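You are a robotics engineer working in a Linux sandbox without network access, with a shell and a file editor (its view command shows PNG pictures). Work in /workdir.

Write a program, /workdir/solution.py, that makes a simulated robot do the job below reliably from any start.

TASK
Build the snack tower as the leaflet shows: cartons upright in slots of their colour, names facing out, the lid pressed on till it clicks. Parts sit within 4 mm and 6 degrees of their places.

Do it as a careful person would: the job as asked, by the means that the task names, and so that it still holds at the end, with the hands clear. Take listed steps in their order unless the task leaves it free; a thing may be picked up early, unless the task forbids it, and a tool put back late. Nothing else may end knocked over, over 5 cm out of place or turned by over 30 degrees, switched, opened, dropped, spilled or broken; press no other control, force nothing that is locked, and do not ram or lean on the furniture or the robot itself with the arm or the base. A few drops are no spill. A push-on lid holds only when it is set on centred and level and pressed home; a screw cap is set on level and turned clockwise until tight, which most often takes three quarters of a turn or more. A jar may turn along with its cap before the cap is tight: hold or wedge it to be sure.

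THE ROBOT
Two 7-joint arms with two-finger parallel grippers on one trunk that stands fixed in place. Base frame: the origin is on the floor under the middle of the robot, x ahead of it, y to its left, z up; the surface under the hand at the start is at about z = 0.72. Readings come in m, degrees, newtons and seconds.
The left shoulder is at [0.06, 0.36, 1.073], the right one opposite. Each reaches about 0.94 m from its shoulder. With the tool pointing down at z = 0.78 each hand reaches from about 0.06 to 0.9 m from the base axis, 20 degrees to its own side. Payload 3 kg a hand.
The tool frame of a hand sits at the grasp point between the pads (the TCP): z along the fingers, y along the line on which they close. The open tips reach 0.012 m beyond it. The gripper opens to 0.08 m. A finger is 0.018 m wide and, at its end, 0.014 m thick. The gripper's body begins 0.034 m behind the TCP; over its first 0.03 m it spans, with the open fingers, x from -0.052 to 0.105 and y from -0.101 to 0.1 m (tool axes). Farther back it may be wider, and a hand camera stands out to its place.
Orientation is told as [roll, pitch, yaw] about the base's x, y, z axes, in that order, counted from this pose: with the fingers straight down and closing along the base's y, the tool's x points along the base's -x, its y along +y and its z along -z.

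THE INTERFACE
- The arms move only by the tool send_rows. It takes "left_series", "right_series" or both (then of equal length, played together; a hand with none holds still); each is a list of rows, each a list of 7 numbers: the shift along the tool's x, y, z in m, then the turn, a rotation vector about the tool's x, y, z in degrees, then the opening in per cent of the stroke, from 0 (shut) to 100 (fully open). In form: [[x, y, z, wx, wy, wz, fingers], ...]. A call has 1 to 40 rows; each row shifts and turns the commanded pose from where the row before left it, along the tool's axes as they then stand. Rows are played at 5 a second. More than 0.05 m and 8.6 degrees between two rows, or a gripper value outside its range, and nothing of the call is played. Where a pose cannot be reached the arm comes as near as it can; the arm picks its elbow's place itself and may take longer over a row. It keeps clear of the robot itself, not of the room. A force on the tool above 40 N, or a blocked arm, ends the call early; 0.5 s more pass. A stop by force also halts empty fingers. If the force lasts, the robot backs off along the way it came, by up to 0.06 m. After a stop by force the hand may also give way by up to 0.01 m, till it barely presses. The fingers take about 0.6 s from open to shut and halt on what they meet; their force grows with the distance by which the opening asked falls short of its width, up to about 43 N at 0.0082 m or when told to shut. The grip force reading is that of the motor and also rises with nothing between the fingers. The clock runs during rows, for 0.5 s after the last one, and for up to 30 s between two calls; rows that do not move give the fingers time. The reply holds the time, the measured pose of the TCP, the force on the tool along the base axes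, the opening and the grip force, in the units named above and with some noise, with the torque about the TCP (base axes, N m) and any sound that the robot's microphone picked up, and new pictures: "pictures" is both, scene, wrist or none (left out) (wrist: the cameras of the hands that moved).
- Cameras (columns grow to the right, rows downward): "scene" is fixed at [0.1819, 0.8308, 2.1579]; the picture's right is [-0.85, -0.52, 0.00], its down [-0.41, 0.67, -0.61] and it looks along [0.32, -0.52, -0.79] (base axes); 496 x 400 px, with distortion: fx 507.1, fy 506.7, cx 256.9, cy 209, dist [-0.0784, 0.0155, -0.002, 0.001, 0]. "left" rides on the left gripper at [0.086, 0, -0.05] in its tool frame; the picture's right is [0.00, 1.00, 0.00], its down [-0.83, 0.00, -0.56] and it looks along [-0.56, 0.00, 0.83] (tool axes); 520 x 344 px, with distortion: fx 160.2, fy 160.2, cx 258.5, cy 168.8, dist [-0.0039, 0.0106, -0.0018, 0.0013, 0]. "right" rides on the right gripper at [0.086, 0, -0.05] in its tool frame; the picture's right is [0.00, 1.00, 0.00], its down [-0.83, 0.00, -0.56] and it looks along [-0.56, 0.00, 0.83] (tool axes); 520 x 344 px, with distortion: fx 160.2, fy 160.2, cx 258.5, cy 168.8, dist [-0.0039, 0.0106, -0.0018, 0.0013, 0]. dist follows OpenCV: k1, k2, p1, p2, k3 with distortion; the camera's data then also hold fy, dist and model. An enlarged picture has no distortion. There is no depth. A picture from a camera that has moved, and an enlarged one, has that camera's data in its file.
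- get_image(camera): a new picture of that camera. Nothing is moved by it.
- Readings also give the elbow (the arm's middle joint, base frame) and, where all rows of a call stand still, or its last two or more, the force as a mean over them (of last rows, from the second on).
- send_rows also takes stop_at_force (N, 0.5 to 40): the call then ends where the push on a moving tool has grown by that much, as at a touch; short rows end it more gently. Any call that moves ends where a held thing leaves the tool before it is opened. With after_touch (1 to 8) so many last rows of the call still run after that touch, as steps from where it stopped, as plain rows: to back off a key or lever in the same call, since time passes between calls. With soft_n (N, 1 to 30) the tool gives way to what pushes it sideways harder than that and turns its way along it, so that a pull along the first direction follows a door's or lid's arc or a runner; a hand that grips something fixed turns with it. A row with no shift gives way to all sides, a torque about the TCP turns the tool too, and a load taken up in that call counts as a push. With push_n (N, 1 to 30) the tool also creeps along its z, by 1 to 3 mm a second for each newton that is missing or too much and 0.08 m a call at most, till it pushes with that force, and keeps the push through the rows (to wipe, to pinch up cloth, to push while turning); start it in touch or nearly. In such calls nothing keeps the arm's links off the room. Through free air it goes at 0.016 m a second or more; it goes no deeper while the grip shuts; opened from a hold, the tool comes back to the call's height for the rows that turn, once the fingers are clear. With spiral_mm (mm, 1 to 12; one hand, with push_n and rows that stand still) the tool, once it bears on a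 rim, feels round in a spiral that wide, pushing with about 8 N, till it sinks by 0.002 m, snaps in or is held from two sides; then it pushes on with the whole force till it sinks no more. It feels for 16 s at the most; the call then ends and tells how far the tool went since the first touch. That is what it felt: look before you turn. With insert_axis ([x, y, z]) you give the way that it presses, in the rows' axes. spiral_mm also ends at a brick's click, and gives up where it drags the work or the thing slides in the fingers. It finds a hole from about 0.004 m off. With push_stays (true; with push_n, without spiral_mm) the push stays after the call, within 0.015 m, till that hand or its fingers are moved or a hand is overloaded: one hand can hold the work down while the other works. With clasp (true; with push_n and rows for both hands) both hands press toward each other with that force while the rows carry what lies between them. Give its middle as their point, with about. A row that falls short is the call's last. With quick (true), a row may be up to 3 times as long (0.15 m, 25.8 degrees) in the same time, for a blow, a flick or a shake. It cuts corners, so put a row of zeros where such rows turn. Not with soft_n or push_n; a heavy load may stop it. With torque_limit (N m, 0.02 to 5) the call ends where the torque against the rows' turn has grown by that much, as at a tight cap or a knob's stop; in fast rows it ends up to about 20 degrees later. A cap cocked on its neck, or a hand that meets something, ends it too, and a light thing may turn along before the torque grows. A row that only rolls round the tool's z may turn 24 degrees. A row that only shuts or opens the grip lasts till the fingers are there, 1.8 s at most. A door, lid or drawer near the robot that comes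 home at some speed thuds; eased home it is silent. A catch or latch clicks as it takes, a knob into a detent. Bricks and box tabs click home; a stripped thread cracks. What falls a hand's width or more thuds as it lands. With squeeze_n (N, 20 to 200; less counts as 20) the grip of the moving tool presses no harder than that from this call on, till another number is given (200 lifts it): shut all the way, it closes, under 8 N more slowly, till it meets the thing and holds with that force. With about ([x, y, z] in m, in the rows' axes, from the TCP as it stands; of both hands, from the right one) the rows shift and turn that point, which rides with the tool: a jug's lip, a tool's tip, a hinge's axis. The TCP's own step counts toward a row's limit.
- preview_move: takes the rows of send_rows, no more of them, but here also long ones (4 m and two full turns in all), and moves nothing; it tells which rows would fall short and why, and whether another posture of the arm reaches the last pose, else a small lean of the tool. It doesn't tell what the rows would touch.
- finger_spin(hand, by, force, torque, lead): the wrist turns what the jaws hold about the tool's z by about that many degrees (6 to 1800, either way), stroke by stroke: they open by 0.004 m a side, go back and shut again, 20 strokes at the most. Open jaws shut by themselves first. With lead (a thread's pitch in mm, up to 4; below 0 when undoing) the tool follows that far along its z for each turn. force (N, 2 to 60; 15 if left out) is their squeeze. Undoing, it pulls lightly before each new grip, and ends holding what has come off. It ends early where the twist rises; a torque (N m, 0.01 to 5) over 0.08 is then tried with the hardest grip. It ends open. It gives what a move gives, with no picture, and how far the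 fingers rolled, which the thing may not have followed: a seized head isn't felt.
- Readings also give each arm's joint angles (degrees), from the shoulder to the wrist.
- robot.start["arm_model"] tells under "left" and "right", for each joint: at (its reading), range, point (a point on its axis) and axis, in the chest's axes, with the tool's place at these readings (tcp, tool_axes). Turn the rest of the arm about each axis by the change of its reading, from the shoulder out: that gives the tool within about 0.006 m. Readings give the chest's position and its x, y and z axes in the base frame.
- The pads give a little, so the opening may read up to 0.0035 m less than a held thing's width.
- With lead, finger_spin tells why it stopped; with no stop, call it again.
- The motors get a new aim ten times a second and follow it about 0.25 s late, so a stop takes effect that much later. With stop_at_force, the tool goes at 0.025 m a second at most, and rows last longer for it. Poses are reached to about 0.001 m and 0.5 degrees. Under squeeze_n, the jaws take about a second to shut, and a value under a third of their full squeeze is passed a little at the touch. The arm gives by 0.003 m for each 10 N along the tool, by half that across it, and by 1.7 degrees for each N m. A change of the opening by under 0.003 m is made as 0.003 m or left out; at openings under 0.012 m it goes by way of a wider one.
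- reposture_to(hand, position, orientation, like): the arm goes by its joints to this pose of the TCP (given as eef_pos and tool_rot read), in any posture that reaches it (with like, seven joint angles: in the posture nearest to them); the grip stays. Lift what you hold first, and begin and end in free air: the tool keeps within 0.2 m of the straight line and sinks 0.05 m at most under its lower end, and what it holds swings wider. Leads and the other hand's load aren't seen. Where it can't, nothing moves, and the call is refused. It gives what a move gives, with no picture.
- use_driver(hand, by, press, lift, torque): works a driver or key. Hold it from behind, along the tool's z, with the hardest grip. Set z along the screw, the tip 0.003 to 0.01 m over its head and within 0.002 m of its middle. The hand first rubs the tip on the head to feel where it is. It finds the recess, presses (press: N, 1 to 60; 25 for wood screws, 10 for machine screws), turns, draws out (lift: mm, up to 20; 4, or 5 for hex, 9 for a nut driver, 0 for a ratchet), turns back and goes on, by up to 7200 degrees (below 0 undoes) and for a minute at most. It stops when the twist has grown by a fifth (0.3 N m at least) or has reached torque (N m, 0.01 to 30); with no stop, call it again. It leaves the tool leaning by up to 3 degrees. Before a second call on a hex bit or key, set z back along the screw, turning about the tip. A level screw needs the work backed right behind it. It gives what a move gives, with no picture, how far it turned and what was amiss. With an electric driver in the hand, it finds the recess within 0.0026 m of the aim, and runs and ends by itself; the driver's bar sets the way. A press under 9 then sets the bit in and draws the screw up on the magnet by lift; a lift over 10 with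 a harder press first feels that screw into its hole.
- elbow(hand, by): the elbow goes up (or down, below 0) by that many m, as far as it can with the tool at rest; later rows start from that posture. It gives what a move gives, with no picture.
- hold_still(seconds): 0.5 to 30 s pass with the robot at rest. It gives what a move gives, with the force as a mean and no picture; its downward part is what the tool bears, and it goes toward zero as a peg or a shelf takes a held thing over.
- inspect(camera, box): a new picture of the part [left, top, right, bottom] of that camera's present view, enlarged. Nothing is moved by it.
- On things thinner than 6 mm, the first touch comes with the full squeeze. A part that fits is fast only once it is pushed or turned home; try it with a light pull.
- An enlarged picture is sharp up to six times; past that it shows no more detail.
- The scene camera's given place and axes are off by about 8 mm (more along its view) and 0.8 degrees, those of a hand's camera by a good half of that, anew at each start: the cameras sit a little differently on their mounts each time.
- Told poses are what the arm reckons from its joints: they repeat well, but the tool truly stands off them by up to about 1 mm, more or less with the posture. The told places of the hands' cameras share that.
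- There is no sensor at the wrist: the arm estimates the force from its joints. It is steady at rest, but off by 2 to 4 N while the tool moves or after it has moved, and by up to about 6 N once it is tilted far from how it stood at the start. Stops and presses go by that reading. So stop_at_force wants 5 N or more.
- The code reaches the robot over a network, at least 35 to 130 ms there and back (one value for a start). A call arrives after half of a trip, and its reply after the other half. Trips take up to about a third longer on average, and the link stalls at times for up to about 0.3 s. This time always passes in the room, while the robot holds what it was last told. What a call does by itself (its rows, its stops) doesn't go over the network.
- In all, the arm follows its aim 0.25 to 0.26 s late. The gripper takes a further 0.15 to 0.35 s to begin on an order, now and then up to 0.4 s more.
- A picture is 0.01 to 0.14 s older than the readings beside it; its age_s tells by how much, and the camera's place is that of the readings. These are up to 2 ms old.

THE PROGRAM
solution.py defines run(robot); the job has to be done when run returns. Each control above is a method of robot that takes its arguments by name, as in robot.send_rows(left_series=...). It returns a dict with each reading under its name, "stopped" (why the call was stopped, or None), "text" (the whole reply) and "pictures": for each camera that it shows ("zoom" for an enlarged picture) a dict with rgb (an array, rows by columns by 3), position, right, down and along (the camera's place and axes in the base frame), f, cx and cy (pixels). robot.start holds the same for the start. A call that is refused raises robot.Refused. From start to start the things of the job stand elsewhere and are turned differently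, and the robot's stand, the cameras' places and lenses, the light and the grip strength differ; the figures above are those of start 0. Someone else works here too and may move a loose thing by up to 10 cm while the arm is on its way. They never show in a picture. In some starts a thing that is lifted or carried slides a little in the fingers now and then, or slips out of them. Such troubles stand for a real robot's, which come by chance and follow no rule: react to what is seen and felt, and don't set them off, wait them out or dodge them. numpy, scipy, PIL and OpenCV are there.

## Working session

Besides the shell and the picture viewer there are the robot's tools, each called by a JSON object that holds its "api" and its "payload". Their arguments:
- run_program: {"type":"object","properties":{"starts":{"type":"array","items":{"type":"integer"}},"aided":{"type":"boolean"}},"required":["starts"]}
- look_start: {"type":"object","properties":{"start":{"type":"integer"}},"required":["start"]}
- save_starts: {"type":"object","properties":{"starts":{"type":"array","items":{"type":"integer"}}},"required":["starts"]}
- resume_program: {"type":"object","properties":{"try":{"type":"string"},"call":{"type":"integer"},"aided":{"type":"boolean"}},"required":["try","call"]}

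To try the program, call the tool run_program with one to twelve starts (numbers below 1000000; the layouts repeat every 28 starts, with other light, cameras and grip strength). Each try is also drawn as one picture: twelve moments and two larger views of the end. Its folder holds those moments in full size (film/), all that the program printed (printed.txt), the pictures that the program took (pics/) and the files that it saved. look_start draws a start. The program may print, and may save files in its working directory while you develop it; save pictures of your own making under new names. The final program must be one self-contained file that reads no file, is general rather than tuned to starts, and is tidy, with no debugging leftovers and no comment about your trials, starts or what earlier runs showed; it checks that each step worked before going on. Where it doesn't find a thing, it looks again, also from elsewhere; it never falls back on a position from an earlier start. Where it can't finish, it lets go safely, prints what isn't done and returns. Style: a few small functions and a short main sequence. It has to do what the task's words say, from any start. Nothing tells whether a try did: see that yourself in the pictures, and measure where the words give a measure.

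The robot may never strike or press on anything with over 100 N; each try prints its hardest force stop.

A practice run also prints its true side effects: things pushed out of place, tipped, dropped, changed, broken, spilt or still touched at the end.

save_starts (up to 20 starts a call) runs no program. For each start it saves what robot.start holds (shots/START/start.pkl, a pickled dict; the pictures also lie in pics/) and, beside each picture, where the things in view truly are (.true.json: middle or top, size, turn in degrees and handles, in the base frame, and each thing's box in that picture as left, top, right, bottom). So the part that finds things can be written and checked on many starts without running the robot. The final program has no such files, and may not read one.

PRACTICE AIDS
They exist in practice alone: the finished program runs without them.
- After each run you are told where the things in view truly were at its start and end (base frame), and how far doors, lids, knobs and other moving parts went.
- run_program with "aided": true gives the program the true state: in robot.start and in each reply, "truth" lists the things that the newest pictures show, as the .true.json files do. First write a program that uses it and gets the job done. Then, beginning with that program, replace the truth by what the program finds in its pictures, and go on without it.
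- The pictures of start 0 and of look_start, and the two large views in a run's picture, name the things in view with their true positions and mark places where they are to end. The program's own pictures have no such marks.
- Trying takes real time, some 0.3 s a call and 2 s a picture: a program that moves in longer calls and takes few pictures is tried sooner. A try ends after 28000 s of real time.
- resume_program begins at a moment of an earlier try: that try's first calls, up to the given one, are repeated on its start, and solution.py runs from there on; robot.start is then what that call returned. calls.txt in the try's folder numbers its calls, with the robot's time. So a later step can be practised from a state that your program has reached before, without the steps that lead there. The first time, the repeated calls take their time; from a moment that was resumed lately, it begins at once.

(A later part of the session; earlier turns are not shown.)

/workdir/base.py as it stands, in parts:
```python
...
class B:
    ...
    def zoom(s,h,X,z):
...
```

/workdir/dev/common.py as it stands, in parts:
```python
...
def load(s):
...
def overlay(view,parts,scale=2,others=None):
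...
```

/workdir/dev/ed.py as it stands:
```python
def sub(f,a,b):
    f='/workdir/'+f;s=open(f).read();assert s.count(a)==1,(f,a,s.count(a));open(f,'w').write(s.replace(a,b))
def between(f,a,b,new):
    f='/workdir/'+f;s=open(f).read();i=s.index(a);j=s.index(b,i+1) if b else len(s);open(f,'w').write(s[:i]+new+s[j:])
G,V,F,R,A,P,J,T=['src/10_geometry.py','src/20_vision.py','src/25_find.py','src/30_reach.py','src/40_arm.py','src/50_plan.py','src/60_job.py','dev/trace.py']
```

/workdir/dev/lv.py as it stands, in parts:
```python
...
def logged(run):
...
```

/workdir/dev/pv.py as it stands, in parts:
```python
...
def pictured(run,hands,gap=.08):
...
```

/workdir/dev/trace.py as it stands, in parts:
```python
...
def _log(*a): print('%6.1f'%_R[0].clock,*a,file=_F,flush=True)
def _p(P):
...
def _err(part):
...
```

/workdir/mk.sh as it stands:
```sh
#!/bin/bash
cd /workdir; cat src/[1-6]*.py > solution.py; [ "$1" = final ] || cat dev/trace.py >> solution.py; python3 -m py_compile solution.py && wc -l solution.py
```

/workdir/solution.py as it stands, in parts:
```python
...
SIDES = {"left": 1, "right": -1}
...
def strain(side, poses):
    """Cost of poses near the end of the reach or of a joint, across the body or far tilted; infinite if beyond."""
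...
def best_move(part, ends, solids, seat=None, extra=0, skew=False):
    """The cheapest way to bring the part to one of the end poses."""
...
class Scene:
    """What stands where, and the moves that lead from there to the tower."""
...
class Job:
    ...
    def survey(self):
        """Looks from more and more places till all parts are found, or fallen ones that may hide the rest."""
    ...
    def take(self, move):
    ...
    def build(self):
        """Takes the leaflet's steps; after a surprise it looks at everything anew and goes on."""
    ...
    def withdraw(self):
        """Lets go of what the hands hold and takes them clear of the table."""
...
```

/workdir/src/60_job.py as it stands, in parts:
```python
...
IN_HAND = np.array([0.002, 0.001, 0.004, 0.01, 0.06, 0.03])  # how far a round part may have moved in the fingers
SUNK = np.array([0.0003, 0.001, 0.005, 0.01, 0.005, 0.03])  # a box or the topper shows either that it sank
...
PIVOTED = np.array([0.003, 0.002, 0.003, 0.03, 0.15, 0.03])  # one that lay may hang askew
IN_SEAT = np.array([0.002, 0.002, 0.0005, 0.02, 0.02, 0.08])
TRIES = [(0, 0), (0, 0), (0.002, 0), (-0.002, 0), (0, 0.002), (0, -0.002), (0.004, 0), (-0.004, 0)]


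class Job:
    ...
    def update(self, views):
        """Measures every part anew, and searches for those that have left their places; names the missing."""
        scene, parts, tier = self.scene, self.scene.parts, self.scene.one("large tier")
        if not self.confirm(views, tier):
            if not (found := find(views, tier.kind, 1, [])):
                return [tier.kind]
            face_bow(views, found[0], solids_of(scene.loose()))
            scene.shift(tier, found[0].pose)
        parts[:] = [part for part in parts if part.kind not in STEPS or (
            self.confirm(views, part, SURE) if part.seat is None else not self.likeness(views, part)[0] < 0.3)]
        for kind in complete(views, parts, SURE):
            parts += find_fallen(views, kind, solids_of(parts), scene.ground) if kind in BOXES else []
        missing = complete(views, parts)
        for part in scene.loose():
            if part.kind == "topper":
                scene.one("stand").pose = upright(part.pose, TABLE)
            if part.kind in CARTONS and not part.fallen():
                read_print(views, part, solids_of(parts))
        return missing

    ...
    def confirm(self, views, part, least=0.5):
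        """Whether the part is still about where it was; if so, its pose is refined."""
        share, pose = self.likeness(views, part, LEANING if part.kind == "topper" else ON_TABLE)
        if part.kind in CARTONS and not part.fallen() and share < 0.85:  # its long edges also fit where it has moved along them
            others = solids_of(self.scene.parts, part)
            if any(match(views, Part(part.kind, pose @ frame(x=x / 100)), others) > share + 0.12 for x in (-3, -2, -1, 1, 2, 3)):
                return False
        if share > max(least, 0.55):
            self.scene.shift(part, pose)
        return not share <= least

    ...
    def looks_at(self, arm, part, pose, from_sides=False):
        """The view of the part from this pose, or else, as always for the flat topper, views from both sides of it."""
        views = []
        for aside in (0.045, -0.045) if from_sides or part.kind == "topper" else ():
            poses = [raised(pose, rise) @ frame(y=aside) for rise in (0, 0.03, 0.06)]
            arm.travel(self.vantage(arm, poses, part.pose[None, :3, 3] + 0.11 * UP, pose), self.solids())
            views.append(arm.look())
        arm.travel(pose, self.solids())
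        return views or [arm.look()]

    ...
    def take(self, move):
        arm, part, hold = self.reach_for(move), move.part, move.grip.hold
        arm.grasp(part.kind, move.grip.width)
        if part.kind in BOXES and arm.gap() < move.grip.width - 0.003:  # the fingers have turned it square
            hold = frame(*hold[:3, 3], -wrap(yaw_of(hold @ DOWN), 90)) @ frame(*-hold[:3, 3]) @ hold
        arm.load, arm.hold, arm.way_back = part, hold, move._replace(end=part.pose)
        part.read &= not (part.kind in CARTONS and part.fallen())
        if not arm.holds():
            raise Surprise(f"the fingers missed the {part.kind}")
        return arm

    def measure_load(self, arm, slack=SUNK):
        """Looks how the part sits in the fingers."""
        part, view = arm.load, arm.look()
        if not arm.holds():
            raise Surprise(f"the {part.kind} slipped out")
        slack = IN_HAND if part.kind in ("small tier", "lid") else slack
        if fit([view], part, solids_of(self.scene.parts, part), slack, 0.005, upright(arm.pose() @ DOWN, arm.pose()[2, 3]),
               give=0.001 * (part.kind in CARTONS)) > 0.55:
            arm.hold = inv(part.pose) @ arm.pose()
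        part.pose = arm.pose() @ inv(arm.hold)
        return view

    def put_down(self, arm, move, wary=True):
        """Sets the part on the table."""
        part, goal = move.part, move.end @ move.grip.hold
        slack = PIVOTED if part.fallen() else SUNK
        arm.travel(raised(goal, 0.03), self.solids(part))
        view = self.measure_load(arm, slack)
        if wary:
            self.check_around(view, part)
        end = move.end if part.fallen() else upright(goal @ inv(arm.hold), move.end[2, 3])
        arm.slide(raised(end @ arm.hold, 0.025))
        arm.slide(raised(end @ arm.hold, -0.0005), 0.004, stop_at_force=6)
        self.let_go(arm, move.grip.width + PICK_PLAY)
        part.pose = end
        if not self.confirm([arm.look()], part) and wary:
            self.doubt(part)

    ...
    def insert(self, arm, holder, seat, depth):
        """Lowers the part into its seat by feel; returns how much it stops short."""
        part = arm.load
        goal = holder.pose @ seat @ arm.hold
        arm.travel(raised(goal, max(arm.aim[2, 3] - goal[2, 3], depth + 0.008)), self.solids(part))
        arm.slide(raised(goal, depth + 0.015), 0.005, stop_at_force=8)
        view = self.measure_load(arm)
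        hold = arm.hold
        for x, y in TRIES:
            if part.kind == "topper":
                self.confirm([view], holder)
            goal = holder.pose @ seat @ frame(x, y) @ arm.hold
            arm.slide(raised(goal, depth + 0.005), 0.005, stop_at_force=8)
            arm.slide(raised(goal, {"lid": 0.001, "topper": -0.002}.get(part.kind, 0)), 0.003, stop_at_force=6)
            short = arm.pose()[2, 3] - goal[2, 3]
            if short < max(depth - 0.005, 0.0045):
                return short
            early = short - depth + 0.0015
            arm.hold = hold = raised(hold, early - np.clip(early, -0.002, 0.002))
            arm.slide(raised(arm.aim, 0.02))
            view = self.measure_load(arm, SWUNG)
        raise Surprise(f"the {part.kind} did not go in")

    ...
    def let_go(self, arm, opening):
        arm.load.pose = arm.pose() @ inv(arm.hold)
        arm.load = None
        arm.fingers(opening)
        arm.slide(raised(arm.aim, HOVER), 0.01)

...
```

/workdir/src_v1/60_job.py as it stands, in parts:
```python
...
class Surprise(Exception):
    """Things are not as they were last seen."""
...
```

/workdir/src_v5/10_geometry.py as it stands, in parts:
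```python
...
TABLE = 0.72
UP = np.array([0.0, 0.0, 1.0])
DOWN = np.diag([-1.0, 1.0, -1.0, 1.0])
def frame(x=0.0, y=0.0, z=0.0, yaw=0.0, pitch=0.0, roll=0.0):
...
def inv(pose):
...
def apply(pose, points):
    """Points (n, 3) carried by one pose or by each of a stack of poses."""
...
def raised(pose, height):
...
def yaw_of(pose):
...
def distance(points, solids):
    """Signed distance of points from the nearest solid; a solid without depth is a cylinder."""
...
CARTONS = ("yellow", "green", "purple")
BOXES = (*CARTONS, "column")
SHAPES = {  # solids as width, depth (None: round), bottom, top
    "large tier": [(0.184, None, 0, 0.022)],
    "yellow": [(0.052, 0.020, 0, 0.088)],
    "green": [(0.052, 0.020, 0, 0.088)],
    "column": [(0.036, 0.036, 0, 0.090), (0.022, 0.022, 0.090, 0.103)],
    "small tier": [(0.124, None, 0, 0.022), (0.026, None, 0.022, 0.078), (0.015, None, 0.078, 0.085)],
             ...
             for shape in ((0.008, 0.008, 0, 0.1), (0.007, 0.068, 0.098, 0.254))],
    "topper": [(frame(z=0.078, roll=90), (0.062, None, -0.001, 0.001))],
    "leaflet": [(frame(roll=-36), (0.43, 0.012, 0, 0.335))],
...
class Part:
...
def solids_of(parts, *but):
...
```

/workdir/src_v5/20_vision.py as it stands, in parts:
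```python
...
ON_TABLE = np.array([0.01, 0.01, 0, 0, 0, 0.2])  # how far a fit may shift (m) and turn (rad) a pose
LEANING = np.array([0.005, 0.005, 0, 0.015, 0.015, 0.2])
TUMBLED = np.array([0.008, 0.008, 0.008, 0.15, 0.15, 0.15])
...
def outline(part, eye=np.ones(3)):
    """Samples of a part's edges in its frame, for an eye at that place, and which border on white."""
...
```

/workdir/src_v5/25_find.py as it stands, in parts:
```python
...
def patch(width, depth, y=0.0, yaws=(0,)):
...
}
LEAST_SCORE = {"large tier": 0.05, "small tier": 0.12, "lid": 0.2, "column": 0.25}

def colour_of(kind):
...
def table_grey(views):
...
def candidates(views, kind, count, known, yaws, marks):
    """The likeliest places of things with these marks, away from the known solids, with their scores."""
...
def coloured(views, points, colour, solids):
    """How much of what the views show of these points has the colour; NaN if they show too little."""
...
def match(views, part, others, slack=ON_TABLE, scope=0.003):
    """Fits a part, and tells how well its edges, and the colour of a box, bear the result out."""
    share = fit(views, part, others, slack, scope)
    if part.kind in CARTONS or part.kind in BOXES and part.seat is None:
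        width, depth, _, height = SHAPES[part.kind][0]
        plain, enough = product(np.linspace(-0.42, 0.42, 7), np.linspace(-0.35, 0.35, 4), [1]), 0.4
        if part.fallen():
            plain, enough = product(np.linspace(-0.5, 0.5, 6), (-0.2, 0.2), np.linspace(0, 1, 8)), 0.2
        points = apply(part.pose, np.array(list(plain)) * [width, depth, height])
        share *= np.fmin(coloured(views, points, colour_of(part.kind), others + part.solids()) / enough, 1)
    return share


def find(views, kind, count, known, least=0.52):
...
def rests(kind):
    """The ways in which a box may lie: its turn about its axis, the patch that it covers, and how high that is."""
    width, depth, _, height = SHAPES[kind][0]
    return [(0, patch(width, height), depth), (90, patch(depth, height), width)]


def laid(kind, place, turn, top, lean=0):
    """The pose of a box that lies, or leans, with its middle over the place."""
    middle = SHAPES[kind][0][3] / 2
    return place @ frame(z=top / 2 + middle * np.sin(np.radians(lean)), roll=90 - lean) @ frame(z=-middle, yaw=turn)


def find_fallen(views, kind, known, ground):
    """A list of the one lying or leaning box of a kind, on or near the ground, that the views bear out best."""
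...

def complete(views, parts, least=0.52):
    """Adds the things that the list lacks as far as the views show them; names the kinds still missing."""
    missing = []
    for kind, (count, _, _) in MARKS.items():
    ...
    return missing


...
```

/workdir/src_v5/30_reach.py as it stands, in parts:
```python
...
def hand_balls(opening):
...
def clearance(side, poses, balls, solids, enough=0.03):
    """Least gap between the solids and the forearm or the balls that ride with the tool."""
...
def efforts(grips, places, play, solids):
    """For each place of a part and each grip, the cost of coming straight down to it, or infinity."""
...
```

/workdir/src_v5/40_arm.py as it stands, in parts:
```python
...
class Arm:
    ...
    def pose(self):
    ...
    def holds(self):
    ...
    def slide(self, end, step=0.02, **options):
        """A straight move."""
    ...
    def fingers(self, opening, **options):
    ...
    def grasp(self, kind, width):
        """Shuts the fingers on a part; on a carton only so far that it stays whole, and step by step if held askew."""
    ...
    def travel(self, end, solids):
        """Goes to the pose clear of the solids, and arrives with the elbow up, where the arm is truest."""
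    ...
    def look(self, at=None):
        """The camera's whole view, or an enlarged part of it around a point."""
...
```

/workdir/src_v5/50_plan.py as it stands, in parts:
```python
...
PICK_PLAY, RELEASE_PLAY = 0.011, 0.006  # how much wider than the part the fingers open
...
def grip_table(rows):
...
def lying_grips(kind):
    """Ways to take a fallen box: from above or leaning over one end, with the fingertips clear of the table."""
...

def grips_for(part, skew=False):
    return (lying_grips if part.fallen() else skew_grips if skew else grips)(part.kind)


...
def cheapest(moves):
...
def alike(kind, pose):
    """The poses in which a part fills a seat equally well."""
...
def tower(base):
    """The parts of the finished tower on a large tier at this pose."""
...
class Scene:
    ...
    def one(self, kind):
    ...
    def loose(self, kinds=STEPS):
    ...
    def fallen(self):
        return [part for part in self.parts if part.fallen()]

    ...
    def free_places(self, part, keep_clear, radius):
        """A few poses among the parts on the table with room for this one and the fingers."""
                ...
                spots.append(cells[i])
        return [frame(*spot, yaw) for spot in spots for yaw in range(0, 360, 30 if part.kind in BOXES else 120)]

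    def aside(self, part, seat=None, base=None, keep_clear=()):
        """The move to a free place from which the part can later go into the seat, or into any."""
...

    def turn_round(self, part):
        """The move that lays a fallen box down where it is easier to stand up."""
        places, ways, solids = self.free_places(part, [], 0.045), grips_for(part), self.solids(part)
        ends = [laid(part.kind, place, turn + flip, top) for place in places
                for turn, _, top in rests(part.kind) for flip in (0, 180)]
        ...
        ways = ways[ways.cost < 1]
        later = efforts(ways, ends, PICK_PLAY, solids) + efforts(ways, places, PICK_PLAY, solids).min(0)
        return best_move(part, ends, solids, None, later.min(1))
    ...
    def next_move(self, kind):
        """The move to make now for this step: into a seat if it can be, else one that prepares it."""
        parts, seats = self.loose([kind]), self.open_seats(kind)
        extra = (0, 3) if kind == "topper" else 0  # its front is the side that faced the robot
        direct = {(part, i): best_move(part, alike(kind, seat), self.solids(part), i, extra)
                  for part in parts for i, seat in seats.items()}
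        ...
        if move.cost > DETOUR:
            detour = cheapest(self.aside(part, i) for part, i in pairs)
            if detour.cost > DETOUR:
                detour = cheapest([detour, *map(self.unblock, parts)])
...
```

View /workdir/o.png

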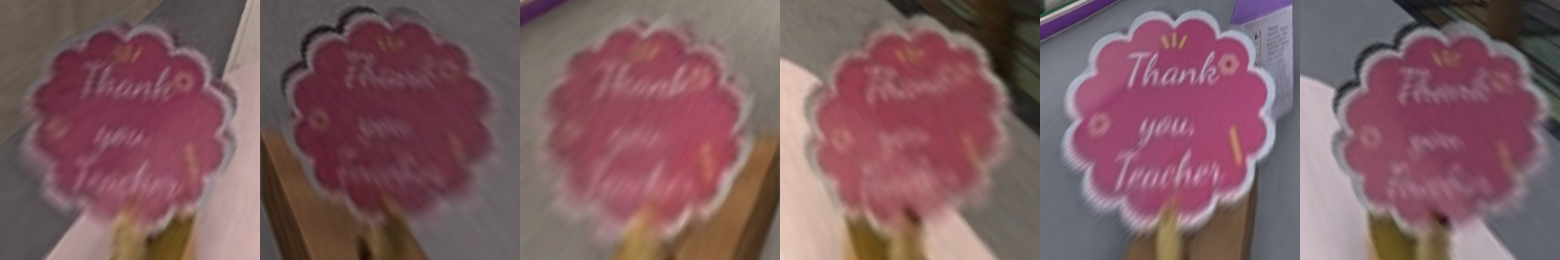

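```bash
cd /workdir && cat > /tmp/e.py <<'EOF'
import sys; sys.path.insert(0,'dev')
from ed import *
# finding
sub(F,'''    """The ways in which a box may lie: its turn about its axis, the patch that it covers, and how high that is."""
    width, depth, _, height = SHAPES[kind][0]
    return [(0, patch(width, height), depth), (90, patch(depth, height), width)]
''','''    """The ways in which a part may lie: its turn about its axis, the patch that it covers, and how high that is."""
    width, depth, _, height = SHAPES[kind][0]
    if kind == "topper":
        return [(0, patch(0.054, None), width)]
    return [(0, patch(width, height), depth), (90, patch(depth, height), width)]
''')
sub(F,'"""The pose of a box that lies, or leans, with its middle over the place."""','"""The pose of a part that lies, or leans, with its middle over the place."""')
sub(F,'''def complete(views''','''def find_fallen_topper(views, known):
    """A list of the lying or leaning topper: its card is found by colour, the way of its stick by edges."""
    (_, card, top), = rests("topper")
    best, found = 0.55, []
    for spot, score in candidates(views, "topper", 2, known, [0], [("pink", top, card)]):
        for (rise, lean), yaw in product(TOPPER_LEANS, range(0, 360, 10)) if score > 0.1 else ():
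            place = raised(spot.pose, rise)
            part = Part("topper", place @ frame(yaw=yaw, roll=90 - lean) @ frame(z=-CARD))
            if coloured(views, apply(part.pose, STICK), "vivid", known) > 0.15:
                if (share := match(views, part, known, TUMBLED if lean else ON_TABLE, 0.005) - 0.05 * (lean != 0)) > best:
                    best, found = share, [part]
    return found


def complete(views''')
sub(F,'''LEAST_SCORE =''','''TOPPER_LEANS = (0.002, 0), (0.02, 13), (0.012, -18)  # the height of the fallen topper's card, and its slope
STICK = np.outer(np.linspace(0.004, 0.044, 11), UP)
LEAST_SCORE =''')
sub(F,'''        share *= np.fmin(coloured(views, points, colour_of(part.kind), others + part.solids()) / enough, 1)
''','''        share *= np.fmin(coloured(views, points, colour_of(part.kind), others + part.solids()) / enough, 1)
    elif part.fallen():
        share *= np.fmin(coloured(views, apply(part.pose, STICK), "vivid", others) / 0.7, 1)
''')
sub(G,'''BOXES = (*CARTONS, "column")
''','''BOXES = (*CARTONS, "column")
CARD = 0.078  # how far the middle of the topper's card is from the tip of its stick
''')
sub(G,'frame(z=0.078, roll=90)','frame(z=CARD, roll=90)')
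sub(V,'z=0.078, roll=90','z=CARD, roll=90')
# planning
sub(P,'''def grips_for(part, skew=False):
    return (lying_grips if part.fallen() else skew_grips if skew else grips)(part.kind)
''','''@cache
def stick_grips():
    """Ways to pinch the fallen topper's stick just under the card, with a corner of the fingertips."""
    return grip_table([(frame(z=0.041, yaw=turn, pitch=side * tilt) @ frame(x=side * 0.009, z=0.012) @ DOWN, 0.0044, 0)
                       for turn, side, tilt in product((90, 270), (-1, 1), range(35, 91, 5))])


def grips_for(part, skew=False):
    if part.fallen():
        return stick_grips() if part.kind == "topper" else lying_grips(part.kind)
    return (skew_grips if skew else grips)(part.kind)
''')
sub(P,"return [part for part in self.parts if part.fallen()]","return [part for part in self.loose(BOXES) if part.fallen()]")
sub(P,'''    def turn_round(self, part):
        """The move that lays a fallen box down where it is easier to stand up."""
        places, ways, solids = self.free_places(part, [], 0.045), grips_for(part), self.solids(part)
''','''    def turn_round(self, part, goals=None):
        """The move that lays a fallen part down where it is easier to stand up, on the table or at these goals."""
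        places, ways, solids = self.free_places(part, [], 0.045 if part.kind in BOXES else CARD), grips_for(part), self.solids(part)
''')
sub(P,"efforts(ways, places, PICK_PLAY, solids).min(0)","efforts(ways, goals or places, PICK_PLAY, solids).min(0)")
sub(P,"30 if part.kind in BOXES else 120)","120 if part.kind in (\"small tier\", \"lid\") else 30)")
sub(P,'''        extra = (0, 3) if kind == "topper" else 0  # its front is the side that faced the robot
''','''        extra = (0, 3) if kind == "topper" and not parts[0].fallen() else 0  # its front is the side that faced the robot
''')
sub(P,'''            detour = cheapest(self.aside(part, i) for part, i in pairs)
''','''            detour = cheapest(self.turn_round(part, alike(kind, seats[i])) if part.fallen() else self.aside(part, i)
                              for part, i in pairs)
''')
# job
sub(J,'''            parts += find_fallen(views, kind, solids_of(parts), scene.ground) if kind in BOXES else []
''','''            if kind in BOXES:
                parts += find_fallen(views, kind, solids_of(parts), scene.ground)
            elif kind == "topper":
                parts += find_fallen_topper(views, solids_of(parts))
''')
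sub(J,'''            if part.kind == "topper":
                scene.one("stand")''','''            if part.kind == "topper" and not part.fallen():
                scene.one("stand")''')
sub(J,'''LEANING if part.kind == "topper" else ON_TABLE)''','''ON_TABLE if part.kind != "topper" else TUMBLED if part.fallen() else LEANING)''')
sub(J,"part.pose[None, :3, 3] + 0.11 * UP, pose)","apply(part.pose, 0.11 * UP[None]), pose)")
sub(J,'''        arm.grasp(part.kind, move.grip.width)
        if part.kind in BOXES and''','''        if part.kind == "topper" and part.fallen():  # the stick is so thin that the fingertips have to feel for the table
            arm.slide(raised(arm.aim, -0.005), 0.001, stop_at_force=5)
            arm.slide(raised(arm.aim, 0.0003))
            hold = inv(part.pose) @ arm.pose()
        arm.grasp(part.kind, move.grip.width)
        if part.kind in BOXES and''')
sub(J,'''        part, view = arm.load, arm.look()
        if not arm.holds():
            raise Surprise(f"the {part.kind} slipped out")
        slack = IN_HAND if part.kind in ("small tier", "lid") else slack
''','''        part = arm.load
        slack = PIVOTED if part.fallen() else IN_HAND if part.kind in ("small tier", "lid") else slack
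        view = arm.look()
        if not arm.holds():
            raise Surprise(f"the {part.kind} slipped out")
''')
sub(J,'''        slack = PIVOTED if part.fallen() else SUNK
        arm.travel(raised(goal, 0.03), self.solids(part))
        view = self.measure_load(arm, slack)
''','''        arm.travel(raised(goal, 0.03), self.solids(part))
        view = self.measure_load(arm)
''')
sub(J,'''            goal = holder.pose @ seat @ frame(x, y) @ arm.hold
''','''            goal = holder.pose @ seat @ arm.hold
            goal = frame(*frame(yaw=yaw_of(goal @ DOWN))[:2, :2] @ (x, y)) @ goal
''')
sub(J,"(0.004, 0), (-0.004, 0)]\n","(0.004, 0), (-0.004, 0)]  # y: along the grip\n")
sub(J,'''        arm.load.pose = arm.pose() @ inv(arm.hold)
        arm.load = None
        arm.fingers(opening)
''','''        part, arm.load = arm.load, None
        part.pose = arm.pose() @ inv(arm.hold)
        arm.fingers(opening)
        if part.kind == "topper":  # its card may be right over the fingertips
            arm.slide(arm.aim @ frame(z=-0.02), 0.005)
''')
EOF
python3 /tmp/e.py && ./mk.sh && cd dev && cat > t_ftop.py <<'EOF'
from pv import *
exec(open("/workdir/src/60_job.py").read())
n=len(glob.glob('/workdir/runs/038_start23/pics/*zoom.png'))
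arms,V=pictured('038_start23','l'*8+'r'*(n-32)+'rrrrllll'+'llllrrrr'+'rrrrllll')
V=V[-24:]
for v in V: print(v.file[:3],v.tool[:3,3].round(2),end='; ')
print()
base=frame(.774,.049,TABLE,-127);parts=tower(base)[:-1]+[Part('stand',frame(.676,-.245,TABLE)),Part('rack',frame(.716,-.4225,TABLE))]
for k in range(3):
    W=V[8*k:8*k+8]
    for a in arms.values(): a.grey=table_grey([v for v in W if v.arm is a])
    t=time.time();f=find_fallen_topper(W,solids_of(parts))
    print(time.time()-t,[(apply(p.pose,.0545*UP[None]).round(4),p.pose[:3,2].round(2),match(W,copy(p),solids_of(parts))) for p in f])
    if k==0: cv2.imwrite('../o.png',np.vstack([overlay(v,f,2) for v in W[:2]]))
EOF
OMP_NUM_THREADS=1 python3 t_ftop.py
```

```text
1561 solution.py
416 [ 0.52 -0.28  1.04]; 418 [ 0.6  -0.06  1.04]; 420 [ 0.75 -0.08  1.04]; 422 [ 0.8  -0.3   1.04]; 425 [0.52 0.28 1.04]; 427 [0.6  0.06 1.04]; 429 [0.75 0.08 1.04]; 432 [0.8  0.3  1.04]; 434 [0.48 0.36 1.04]; 436 [0.56 0.14 1.04]; 440 [0.71 0.16 1.04]; 442 [0.76 0.38 1.04]; 445 [ 0.48 -0.36  1.04]; 447 [ 0.56 -0.14  1.04]; 452 [ 0.71 -0.16  1.04]; 454 [ 0.76 -0.38  1.04]; 456 [ 0.48 -0.2   1.04]; 458 [0.56 0.02 1.04]; 460 [0.71 0.   1.04]; 462 [ 0.76 -0.22  1.04]; 467 [0.48 0.2  1.04]; 469 [ 0.56 -0.02  1.04]; 474 [ 0.71 -0.    1.04]; 476 [0.76 0.22 1.04]; 
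14.228502035140991 [(array([[ 0.6266, -0.2026,  0.722 ]]), array([-0.15,  0.99,  0.  ]), np.float64(0.9227373068432672))]
14.635995626449585 [(array([[ 0.6274, -0.2053,  0.722 ]]), array([-0.12,  0.99,  0.  ]), np.float64(0.9117647058823529))]
10.28736686706543 [(array([[ 0.6268, -0.2022,  0.722 ]]), array([-0.14,  0.99,  0.  ]), np.float64(0.8918367346938776))]
```

```bash
cd /workdir && cat > dev/mkdrop.py <<'EOF'
# builds a practice program: resumes before the topper's step, drops the topper again and again
import sys,pickle,re,subprocess,numpy as np
run,drops=sys.argv[1],sys.argv[2]
D=pickle.load(open(f'/workdir/runs/{run}/log.pkl','rb'))
call=int([l for l in open(f'/workdir/runs/{run}/log.txt') if ' take topper' in l][0].split()[-1])
v=[v for v in D['views'] if v['call']>call][0]
S=dict(parts=[(k,p.tolist(),s) for k,p,s in v['parts']],mount={k:m.tolist() for k,m in D['mount'].items()},grey={k:np.array(g).tolist() for k,g in D['grey'].items()},
  first=[(k,p.tolist()) for k,p,s in [w for w in D['views'] if w['parts']][0]['parts']])
subprocess.run('/workdir/mk.sh')
open('/workdir/solution.py','a').write(f'''
_S={S!r}
def _run(robot):
    robot.start=dict(robot.start);robot.start["pictures"]={{n:robot.get_image(camera=n)["pictures"][n] for n in SIDES}}
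    job=_T['job']=Job(robot)
    for a in job.arms.values(): a.mount=np.array(_S['mount'][a.name]);a.grey=np.array(_S['grey'][a.name])
    job.scene=Scene([Part(k,np.array(p)) for k,p in _S['first']]);job.scene.parts=[]
    for k,p,s in _S['parts']:
        q=Part(k,np.array(p));q.seat=s;q.read=True;job.scene.parts.append(q)
    home=job.scene.one('topper').pose
    for x,y,z,yaw,pitch,roll in {drops}:
        top=job.scene.one('topper');top.seat=None;job.moves=0
        end=frame(x,y,z)@home@frame(yaw=yaw,pitch=pitch,roll=roll)
        arm=job.take(best_move(top,alike('topper',end),job.scene.solids(top)));_log('DROP',x,y,z)
        arm.travel(arm.way_back and min(alike('topper',end),key=lambda e:strain(arm.side,e@arm.hold))@arm.hold,job.solids(top))
        arm.load=None;arm.fingers(0.02)
        try:
            job.survey();t=[t for t in robot.truth or [] if 'topper' in t['name']];p=job.scene.one('topper')
            print('lies',[(t['centre'],t['yaw'],t.get('tilt')) for t in t],_p(p.pose),_err(p))
            job.build()
        except (Stuck,Surprise) as e: print('Stopped:',e);break
        print(' ->',[(t['centre'],t['yaw'],t.get('tilt')) for t in robot.truth or [] if 'topper' in t['name']],'moves',job.moves)
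    job.withdraw()
''')
print(run,call)
EOF
python3 dev/mkdrop.py 037_start44 "[(0,0.004,0.06,0,0,0),(0.03,0.08,0.2,0,0,0),(0.006,0,0.07,0,0,0)]"
```

```text
1561 solution.py
037_start44 271
```

{"api": "resume_program", "payload": {"try": "037_start44", "call": 271, "aided": true}}

```text
start 44: the program ran to its end; ended at 626 s after 37 calls; force stops 0; side effects: none; picture: runs/039_start44/film.png
truly, at the start (base frame, m): large round tier middle [0.696, 0.03, 0.731], turned -90.0 degrees; yellow wafer carton middle [0.546, 0.006, 0.764], turned 138.0 degrees; green cracker carton middle [0.761, 0.229, 0.764], turned -161.0 degrees; yellow wafer carton middle [0.546, 0.104, 0.764], turned -113.0 degrees; green cracker carton middle [0.511, 0.255, 0.764], turned -91.0 degrees; yellow wafer carton middle [0.678, 0.298, 0.764], turned 40.0 degrees; green cracker carton middle [0.47, 0.173, 0.764], turned 123.0 degrees; gold square column middle [0.564, 0.182, 0.771], turned 173.0 degrees; small round tier middle [0.734, -0.257, 0.762], turned 89.0 degrees; purple sweet carton middle [0.532, -0.225, 0.755], turned -148.0 degrees; purple sweet carton middle [0.693, 0.199, 0.755], turned 10.0 degrees; purple sweet carton middle [0.537, -0.304, 0.755], turned 64.0 degrees; purple sweet carton middle [0.47, -0.016, 0.755], turned 35.0 degrees; pink thank-you topper middle [0.576, -0.245, 0.78], turned -90.0 degrees; round lid with gold knob middle [0.584, -0.122, 0.738], turned -91.0 degrees; banknote on a skewer middle [0.552, -0.4, 0.849], turned -90.0 degrees
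truly, at the end (base frame, m): large round tier middle [0.696, 0.03, 0.731], turned -90.0 degrees; yellow wafer carton middle [0.738, -0.026, 0.77], turned 31.0 degrees; green cracker carton middle [0.769, 0.03, 0.77], turned 91.0 degrees; yellow wafer carton middle [0.64, 0.03, 0.77], turned -88.0 degrees; green cracker carton middle [0.672, 0.088, 0.77], turned -149.0 degrees; yellow wafer carton middle [0.737, 0.087, 0.77], turned 150.0 degrees; green cracker carton middle [0.672, -0.027, 0.77], turned -30.0 degrees; small round tier middle [0.705, 0.03, 0.858], turned 0.0 degrees; purple sweet carton middle [0.705, 0.068, 0.857], turned 180.0 degrees; purple sweet carton middle [0.667, 0.03, 0.857], turned -90.0 degrees; purple sweet carton middle [0.744, 0.03, 0.857], turned 90.0 degrees; purple sweet carton middle [0.706, -0.009, 0.857], turned 0.0 degrees; pink thank-you topper middle [0.631, -0.29, 0.722], turned -158.0 degrees; round lid with gold knob middle [0.705, 0.03, 0.912], turned 178.0 degrees; banknote on a skewer middle [0.492, -0.445, 0.849], turned -90.0 degrees; banknote on a skewer middle [0.552, -0.4, 0.849], turned -90.0 degrees
lies [([0.631, -0.29, 0.722], -158.0, 92)] (0.6110 -0.2425 0.7220 y23.3 t90.0) ERR [ 1.5 -2.5  0. ] yaw -179 tilt 92/90
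Stopped: no way to move the next part
real 67s cpu 20s views 10
```

```bash
cd /workdir/dev && OMP_NUM_THREADS=1 python3 lv.py 039_start44 1.5 2 3 && cat > t_tp.py <<'EOF'
from lv import *
V=logged('039_start44');sc=Scene(logged('037_start44')[14].parts);sc.parts=[p for p in V[-1].parts]
top=sc.one('topper');top.pose=frame(.611,-.2425,.722,23.3,roll=90)
print([(p.kind,p.pose[:2,3].round(3)) for p in sc.parts if p.kind in('rack','stand','leaflet')])
W=stick_grips();P=top.pose@W.hold
for w,p,e in zip(W,P,efforts(W,[top.pose],PICK_PLAY,sc.solids(top))[0]):
    s=strain(w.side,p)
    if np.isfinite(s): print(w.side,round(np.degrees(np.arccos(-w.hold[2,2]))),p[:3,0].round(2),'strain %.1f'%s,'cost %.1f'%e,[(q.kind,round(1000*c)) for q in sc.parts if q is not top and (c:=min(clearance(w.side,raised(p,h)[None],hand_balls(.0154),q.solids())[0] for h in(0,.025,.06)))<.01])
EOF
OMP_NUM_THREADS=1 python3 t_tp.py
```

```text
[('leaflet', array([ 0.852, -0.045])), ('rack', array([ 0.615, -0.423])), ('stand', array([ 0.575, -0.245]))]
-1 35 [ 0.23 -0.53 -0.82] strain 0.0 cost inf [('rack', -58)]
-1 40 [ 0.25 -0.59 -0.77] strain 0.0 cost inf [('rack', -56)]
-1 45 [ 0.28 -0.65 -0.71] strain 0.0 cost inf [('rack', -57)]
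-1 50 [ 0.3  -0.7  -0.64] strain 0.0 cost inf [('rack', -53)]
-1 55 [ 0.32 -0.75 -0.57] strain 0.0 cost inf [('rack', -47)]
-1 60 [ 0.34 -0.8  -0.5 ] strain 0.0 cost inf [('rack', -47)]
-1 65 [ 0.36 -0.83 -0.42] strain 0.0 cost inf [('rack', -47)]
-1 70 [ 0.37 -0.86 -0.34] strain 0.1 cost inf [('rack', -42)]
-1 75 [ 0.38 -0.89 -0.26] strain 0.4 cost inf [('rack', -35)]
-1 80 [ 0.39 -0.9  -0.17] strain 0.6 cost inf [('rack', -27)]
-1 85 [ 0.39 -0.91 -0.09] strain 0.8 cost inf [('rack', -22)]
-1 90 [ 0.4  -0.92 -0.  ] strain 0.9 cost inf [('rack', -19), ('stand', 9)]
-1 35 [-0.23  0.53  0.82] strain 0.0 cost inf [('rack', -58)]
-1 40 [-0.25  0.59  0.77] strain 0.0 cost inf [('rack', -56)]
-1 45 [-0.28  0.65  0.71] strain 0.0 cost inf [('rack', -57)]
-1 50 [-0.3   0.7   0.64] strain 0.0 cost inf [('rack', -53)]
-1 55 [-0.32  0.75  0.57] strain 0.0 cost inf [('rack', -47)]
-1 60 [-0.34  0.8   0.5 ] strain 0.0 cost inf [('rack', -47)]
-1 65 [-0.36  0.83  0.42] strain 0.0 cost inf [('rack', -47)]
-1 70 [-0.37  0.86  0.34] strain 0.1 cost inf [('rack', -42)]
-1 75 [-0.38  0.89  0.26] strain 0.4 cost inf [('rack', -35)]
-1 80 [-0.39  0.9   0.17] strain 0.6 cost inf [('rack', -27)]
-1 85 [-0.39  0.91  0.09] strain 0.8 cost inf [('rack', -22)]
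-1 90 [-0.4   0.92  0.  ] strain 0.9 cost inf [('rack', -19), ('stand', 9)]
```

View /workdir/o.png

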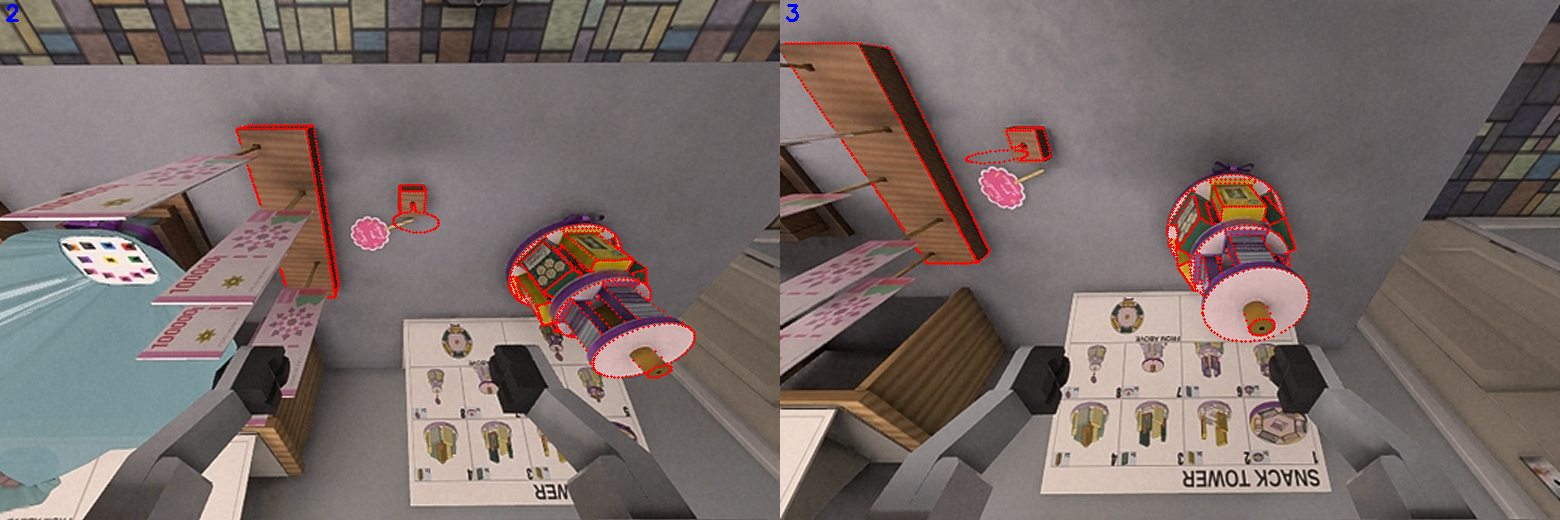

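```bash
cd /workdir && cat > /tmp/e.py <<'EOF'
import sys; sys.path.insert(0,'dev')
from ed import *
between(P,'''    return grip_table([(frame(z=0.041''','''

def grips_for''','''    return grip_table([(frame(z=0.041 if tilt <= 90 else 0.032, yaw=turn, pitch=side * tilt)
                        @ frame(x=side * (0.009 if tilt <= 90 else -0.009), z=0.012) @ DOWN, 0.0044, 0)
                       for turn, side, tilt in product((90, 270), (-1, 1), range(35, 146, 5))])
''')
EOF
python3 /tmp/e.py && cd dev && cat > t_tp.py <<'EOF'
from lv import *
rng=np.random.default_rng(int(sys.argv[1]));res={}
for run in sys.argv[2:]:
    V=logged(run);first=[v for v in V if v.parts][0].parts;last=V[-1].parts
    for n in range(12):
        sc=Scene(first);sc.parts=[copy(p) for p in last];top=sc.one('topper');top.seat=None;st=sc.one('stand').pose
        while 1:
            a=rng.uniform(0,360);r=rng.uniform(0.01,.06)
            o=st if n<9 else frame(*(st[:3,3]+rng.uniform(.1,.7)*(sc.one('large tier').pose[:3,3]-st[:3,3])))
            top.pose=frame(*o[:2,3],TABLE+.0022,a)@frame(y=-r,yaw=rng.normal(0,40),roll=90)
            if distance(apply(top.pose,outline(top)[0][:,0]),solids_of(sc.parts,top)).min()>0.001: break
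        s='%s tip %s dir %4.0f:'%(run,(top.pose[:2,3]-st[:2,3]).round(3),np.degrees(np.arctan2(top.pose[1,2],top.pose[0,2])));t=time.time()
        for k in range(4):
            m=sc.next_move('topper')
            if m.cost==np.inf: s+=' STUCK';break
            s+=' [%s side %d tilt %.0f cost %.1f]'%('lay' if m.seat is None else 'seat',m.grip.side,np.degrees(np.arccos(-m.grip.hold[2,2])),m.cost)
            if m.seat is not None: break
            top.pose=m.end
        print(s,'%.0fs'%(time.time()-t),flush=True)
EOF
OMP_NUM_THREADS=1 python3 t_tp.py 1 037_start44 037_start43 > /tmp/a & OMP_NUM_THREADS=1 python3 t_tp.py 2 037_start42 037_start48 >/tmp/b; wait; cat /tmp/a /tmp/b
```

```text
037_start44 tip [-0.004  0.057] dir  107: [seat side -1 tilt 40 cost 2.7] 0s
037_start44 tip [-0.008 -0.024] dir  -91: [lay side 1 tilt 120 cost 6.3] [seat side 1 tilt 40 cost 3.0] 1s
037_start44 tip [-0.027 -0.014] dir -137: [lay side -1 tilt 120 cost 5.1] [seat side -1 tilt 40 cost 2.7] 1s
037_start44 tip [0.043 0.024] dir    9: [lay side -1 tilt 50 cost 4.8] [seat side -1 tilt 40 cost 2.7] 2s
037_start44 tip [ 0.022 -0.007] dir  -16: [lay side -1 tilt 70 cost 5.4] [seat side -1 tilt 40 cost 2.7] 2s
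037_start44 tip [0.034 0.007] dir   51: [seat side -1 tilt 45 cost 3.5] 0s
037_start44 tip [ 0.027 -0.031] dir  -63: [lay side -1 tilt 125 cost 7.4] [seat side -1 tilt 40 cost 2.7] 1s
037_start44 tip [-0.036  0.042] dir  157: [lay side -1 tilt 120 cost 5.1] [seat side -1 tilt 40 cost 2.7] 2s
037_start44 tip [-0.006  0.032] dir  107: [seat side -1 tilt 40 cost 2.7] 0s
037_start44 tip [0.019 0.158] dir  138: [seat side -1 tilt 40 cost 3.5] 0s
037_start44 tip [0.023 0.093] dir -146: [seat side 1 tilt 40 cost 4.2] 0s
037_start44 tip [0.107 0.11 ] dir  -24: [lay side -1 tilt 60 cost 4.9] [seat side -1 tilt 40 cost 2.7] 2s
037_start43 tip [ 0.047 -0.018] dir  -41: STUCK 1s
037_start43 tip [ 0.026 -0.046] dir  -24: STUCK 1s
037_start43 tip [-0.024 -0.024] dir -147: [lay side -1 tilt 120 cost 4.6] [seat side -1 tilt 35 cost 2.3] 1s
037_start43 tip [-0.021 -0.012] dir -168: [lay side -1 tilt 120 cost 4.8] [seat side -1 tilt 35 cost 2.3] 1s
037_start43 tip [-0.039  0.032] dir   74: [seat side -1 tilt 35 cost 2.3] 0s
037_start43 tip [ 0.028 -0.02 ] dir  -48: [lay side -1 tilt 125 cost 7.4] [seat side -1 tilt 35 cost 2.3] 1s
037_start43 tip [0.018 0.035] dir   72: [seat side -1 tilt 40 cost 2.8] 0s
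037_start43 tip [-0.05   0.026] dir   93: [seat side -1 tilt 35 cost 2.3] 0s
037_start43 tip [-0.02  -0.002] dir  139: [lay side -1 tilt 115 cost 4.8] [seat side -1 tilt 35 cost 2.3] 1s
037_start43 tip [0.036 0.025] dir  -67: [lay side -1 tilt 95 cost 7.0] [seat side -1 tilt 40 cost 2.3] 1s
037_start43 tip [0.058 0.094] dir   34: [lay side -1 tilt 75 cost 5.1] [seat side -1 tilt 35 cost 2.3] 1s
037_start43 tip [0.03  0.106] dir -178: [lay side -1 tilt 130 cost 4.5] [seat side -1 tilt 35 cost 2.3] 1s
037_start42 tip [0.025 0.002] dir  -12: [lay side -1 tilt 70 cost 5.0] [seat side 1 tilt 40 cost 2.4] 2s
037_start42 tip [ 0.022 -0.034] dir  -11: STUCK 1s
037_start42 tip [-0.032  0.021] dir  134: [seat side 1 tilt 55 cost 6.5] 1s
037_start42 tip [0.018 0.04 ] dir   84: [lay side -1 tilt 55 cost 4.7] [seat side 1 tilt 40 cost 2.4] 1s
037_start42 tip [-0.043  0.039] dir  114: [seat side -1 tilt 40 cost 4.2] 0s
037_start42 tip [-0.004  0.054] dir  110: [seat side -1 tilt 40 cost 3.8] 0s
037_start42 tip [0.051 0.023] dir  107: [seat side -1 tilt 40 cost 3.6] 0s
037_start42 tip [ 0.052 -0.016] dir   26: [lay side -1 tilt 55 cost 4.7] [seat side 1 tilt 40 cost 2.4] 1s
037_start42 tip [-0.034 -0.025] dir -133: [lay side -1 tilt 120 cost 5.0] [seat side 1 tilt 40 cost 2.5] 2s
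037_start42 tip [0.056 0.141] dir -172: [lay side -1 tilt 115 cost 5.1] [seat side 1 tilt 40 cost 2.5] 2s
037_start42 tip [0.032 0.129] dir -148: [lay side -1 tilt 125 cost 5.0] [seat side 1 tilt 40 cost 2.5] 1s
037_start42 tip [0.079 0.141] dir -110: [lay side -1 tilt 115 cost 5.1] [seat side 1 tilt 40 cost 2.5] 1s
037_start48 tip [ 0.036 -0.017] dir  -98: [lay side -1 tilt 120 cost 5.2] [seat side 1 tilt 40 cost 2.7] 2s
037_start48 tip [0.011 0.033] dir  120: [seat side -1 tilt 40 cost 4.2] 0s
037_start48 tip [-0.001  0.057] dir   91: [seat side -1 tilt 40 cost 3.0] 0s
037_start48 tip [-0.018  0.036] dir  114: [seat side -1 tilt 40 cost 3.8] 0s
037_start48 tip [-0.005 -0.021] dir  -32: STUCK 1s
037_start48 tip [0.009 0.024] dir   44: [lay side -1 tilt 50 cost 4.7] [seat side 1 tilt 40 cost 2.5] 2s
037_start48 tip [0.018 0.022] dir   41: [lay side -1 tilt 50 cost 4.7] [seat side 1 tilt 40 cost 2.5] 2s
037_start48 tip [0.009 0.023] dir    6: [seat side -1 tilt 40 cost 3.0] 0s
037_start48 tip [0.054 0.012] dir   49: [lay side -1 tilt 50 cost 4.7] [seat side 1 tilt 40 cost 2.5] 1s
037_start48 tip [0.064 0.101] dir  -87: [lay side -1 tilt 60 cost 4.8] [seat side 1 tilt 40 cost 2.5] 2s
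037_start48 tip [0.044 0.114] dir -131: [lay side -1 tilt 120 cost 5.2] [seat side 1 tilt 40 cost 2.6] 1s
037_start48 tip [0.027 0.122] dir  162: [lay side -1 tilt 115 cost 5.2] [seat side 1 tilt 40 cost 2.6] 2s
```

```bash
cd /workdir && python3 dev/mkdrop.py 037_start44 "[(0,0.004,0.06,0,0,0),(0.03,0.08,0.2,0,0,0),(0.006,0,0.07,0,0,0)]"
```

```text
1562 solution.py
037_start44 271
```

{"api": "resume_program", "payload": {"try": "037_start44", "call": 271, "aided": true}}

```text
start 44: the program ran to its end; ended at 810 s after 149 calls; force stops 0; side effects: none; picture: runs/040_start44/film.png
truly, at the start (base frame, m): large round tier middle [0.696, 0.03, 0.731], turned -90.0 degrees; yellow wafer carton middle [0.546, 0.006, 0.764], turned 138.0 degrees; green cracker carton middle [0.761, 0.229, 0.764], turned -161.0 degrees; yellow wafer carton middle [0.546, 0.104, 0.764], turned -113.0 degrees; green cracker carton middle [0.511, 0.255, 0.764], turned -91.0 degrees; yellow wafer carton middle [0.678, 0.298, 0.764], turned 40.0 degrees; green cracker carton middle [0.47, 0.173, 0.764], turned 123.0 degrees; gold square column middle [0.564, 0.182, 0.771], turned 173.0 degrees; small round tier middle [0.734, -0.257, 0.762], turned 89.0 degrees; purple sweet carton middle [0.532, -0.225, 0.755], turned -148.0 degrees; purple sweet carton middle [0.693, 0.199, 0.755], turned 10.0 degrees; purple sweet carton middle [0.537, -0.304, 0.755], turned 64.0 degrees; purple sweet carton middle [0.47, -0.016, 0.755], turned 35.0 degrees; pink thank-you topper middle [0.576, -0.245, 0.78], turned -90.0 degrees; round lid with gold knob middle [0.584, -0.122, 0.738], turned -91.0 degrees; banknote on a skewer middle [0.552, -0.4, 0.849],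 turned -90.0 degrees
truly, at the end (base frame, m): large round tier middle [0.696, 0.03, 0.731], turned -90.0 degrees; yellow wafer carton middle [0.738, -0.026, 0.77], turned 31.0 degrees; green cracker carton middle [0.769, 0.031, 0.77], turned 91.0 degrees; yellow wafer carton middle [0.64, 0.03, 0.77], turned -88.0 degrees; green cracker carton middle [0.672, 0.088, 0.77], turned -149.0 degrees; yellow wafer carton middle [0.737, 0.087, 0.77], turned 150.0 degrees; green cracker carton middle [0.672, -0.027, 0.77], turned -30.0 degrees; small round tier middle [0.705, 0.03, 0.858], turned 0.0 degrees; purple sweet carton middle [0.666, 0.03, 0.857], turned -90.0 degrees; purple sweet carton middle [0.744, 0.03, 0.857], turned 90.0 degrees; purple sweet carton middle [0.705, -0.009, 0.857], turned 0.0 degrees; pink thank-you topper middle [0.734, 0.024, 0.907], turned -69.0 degrees; round lid with gold knob middle [0.705, 0.03, 0.912], turned 178.0 degrees; snack tower leaflet middle [0.943, -0.038, 0.853], turned -89.0 degrees
truly, parts that move: light switch rocker turns from -7 (shut) to 7 (open) degrees: 7 at the start, 7 to 7 on the way, 7 at the end
lies [([0.574, -0.244, 0.78], -91.0, 2)] (0.5740 -0.2437 0.7260 y-90.0 t0.4) ERR [-0.2 -0.1  0.5] yaw 1 tilt 2/0
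 -> [([0.705, 0.031, 0.96], -90.0, 2)] moves 1
lies [([0.662, -0.145, 0.722], -66.0, 92)] (0.6124 -0.1661 0.7220 y112.9 t90.0) ERR [0.6 0.1 0. ] yaw 179 tilt 92/90
 -> [([0.734, 0.024, 0.907], -69.0, 94)] moves 2
6, in _run
    arm=job.take(best_move(top,alike('topper',end),job.scene.solids(top)));_log('DROP',x,y,z)
  File "solution.py", line 1544, in g
    try: return f(self,*a,**k)
                ~^^^^^^^^^^^^^
  File "solution.py", line 1273, in take
    arm, part, hold = self.reach_for(move), move.part, move.grip.hold
                      ~~~~~~~~~~~~~~^^^^^^
  File "solution.py", line 1252, in reach_for
    self.doubt(part)
    ~~~~~~~~~~^^^^^^
  File "solution.py", line 1196, in doubt
    raise Surprise(f"the {part.kind} is not where it was")
<run_path>.Surprise: the topper is not where it was

real 194s cpu 21s views 40
```

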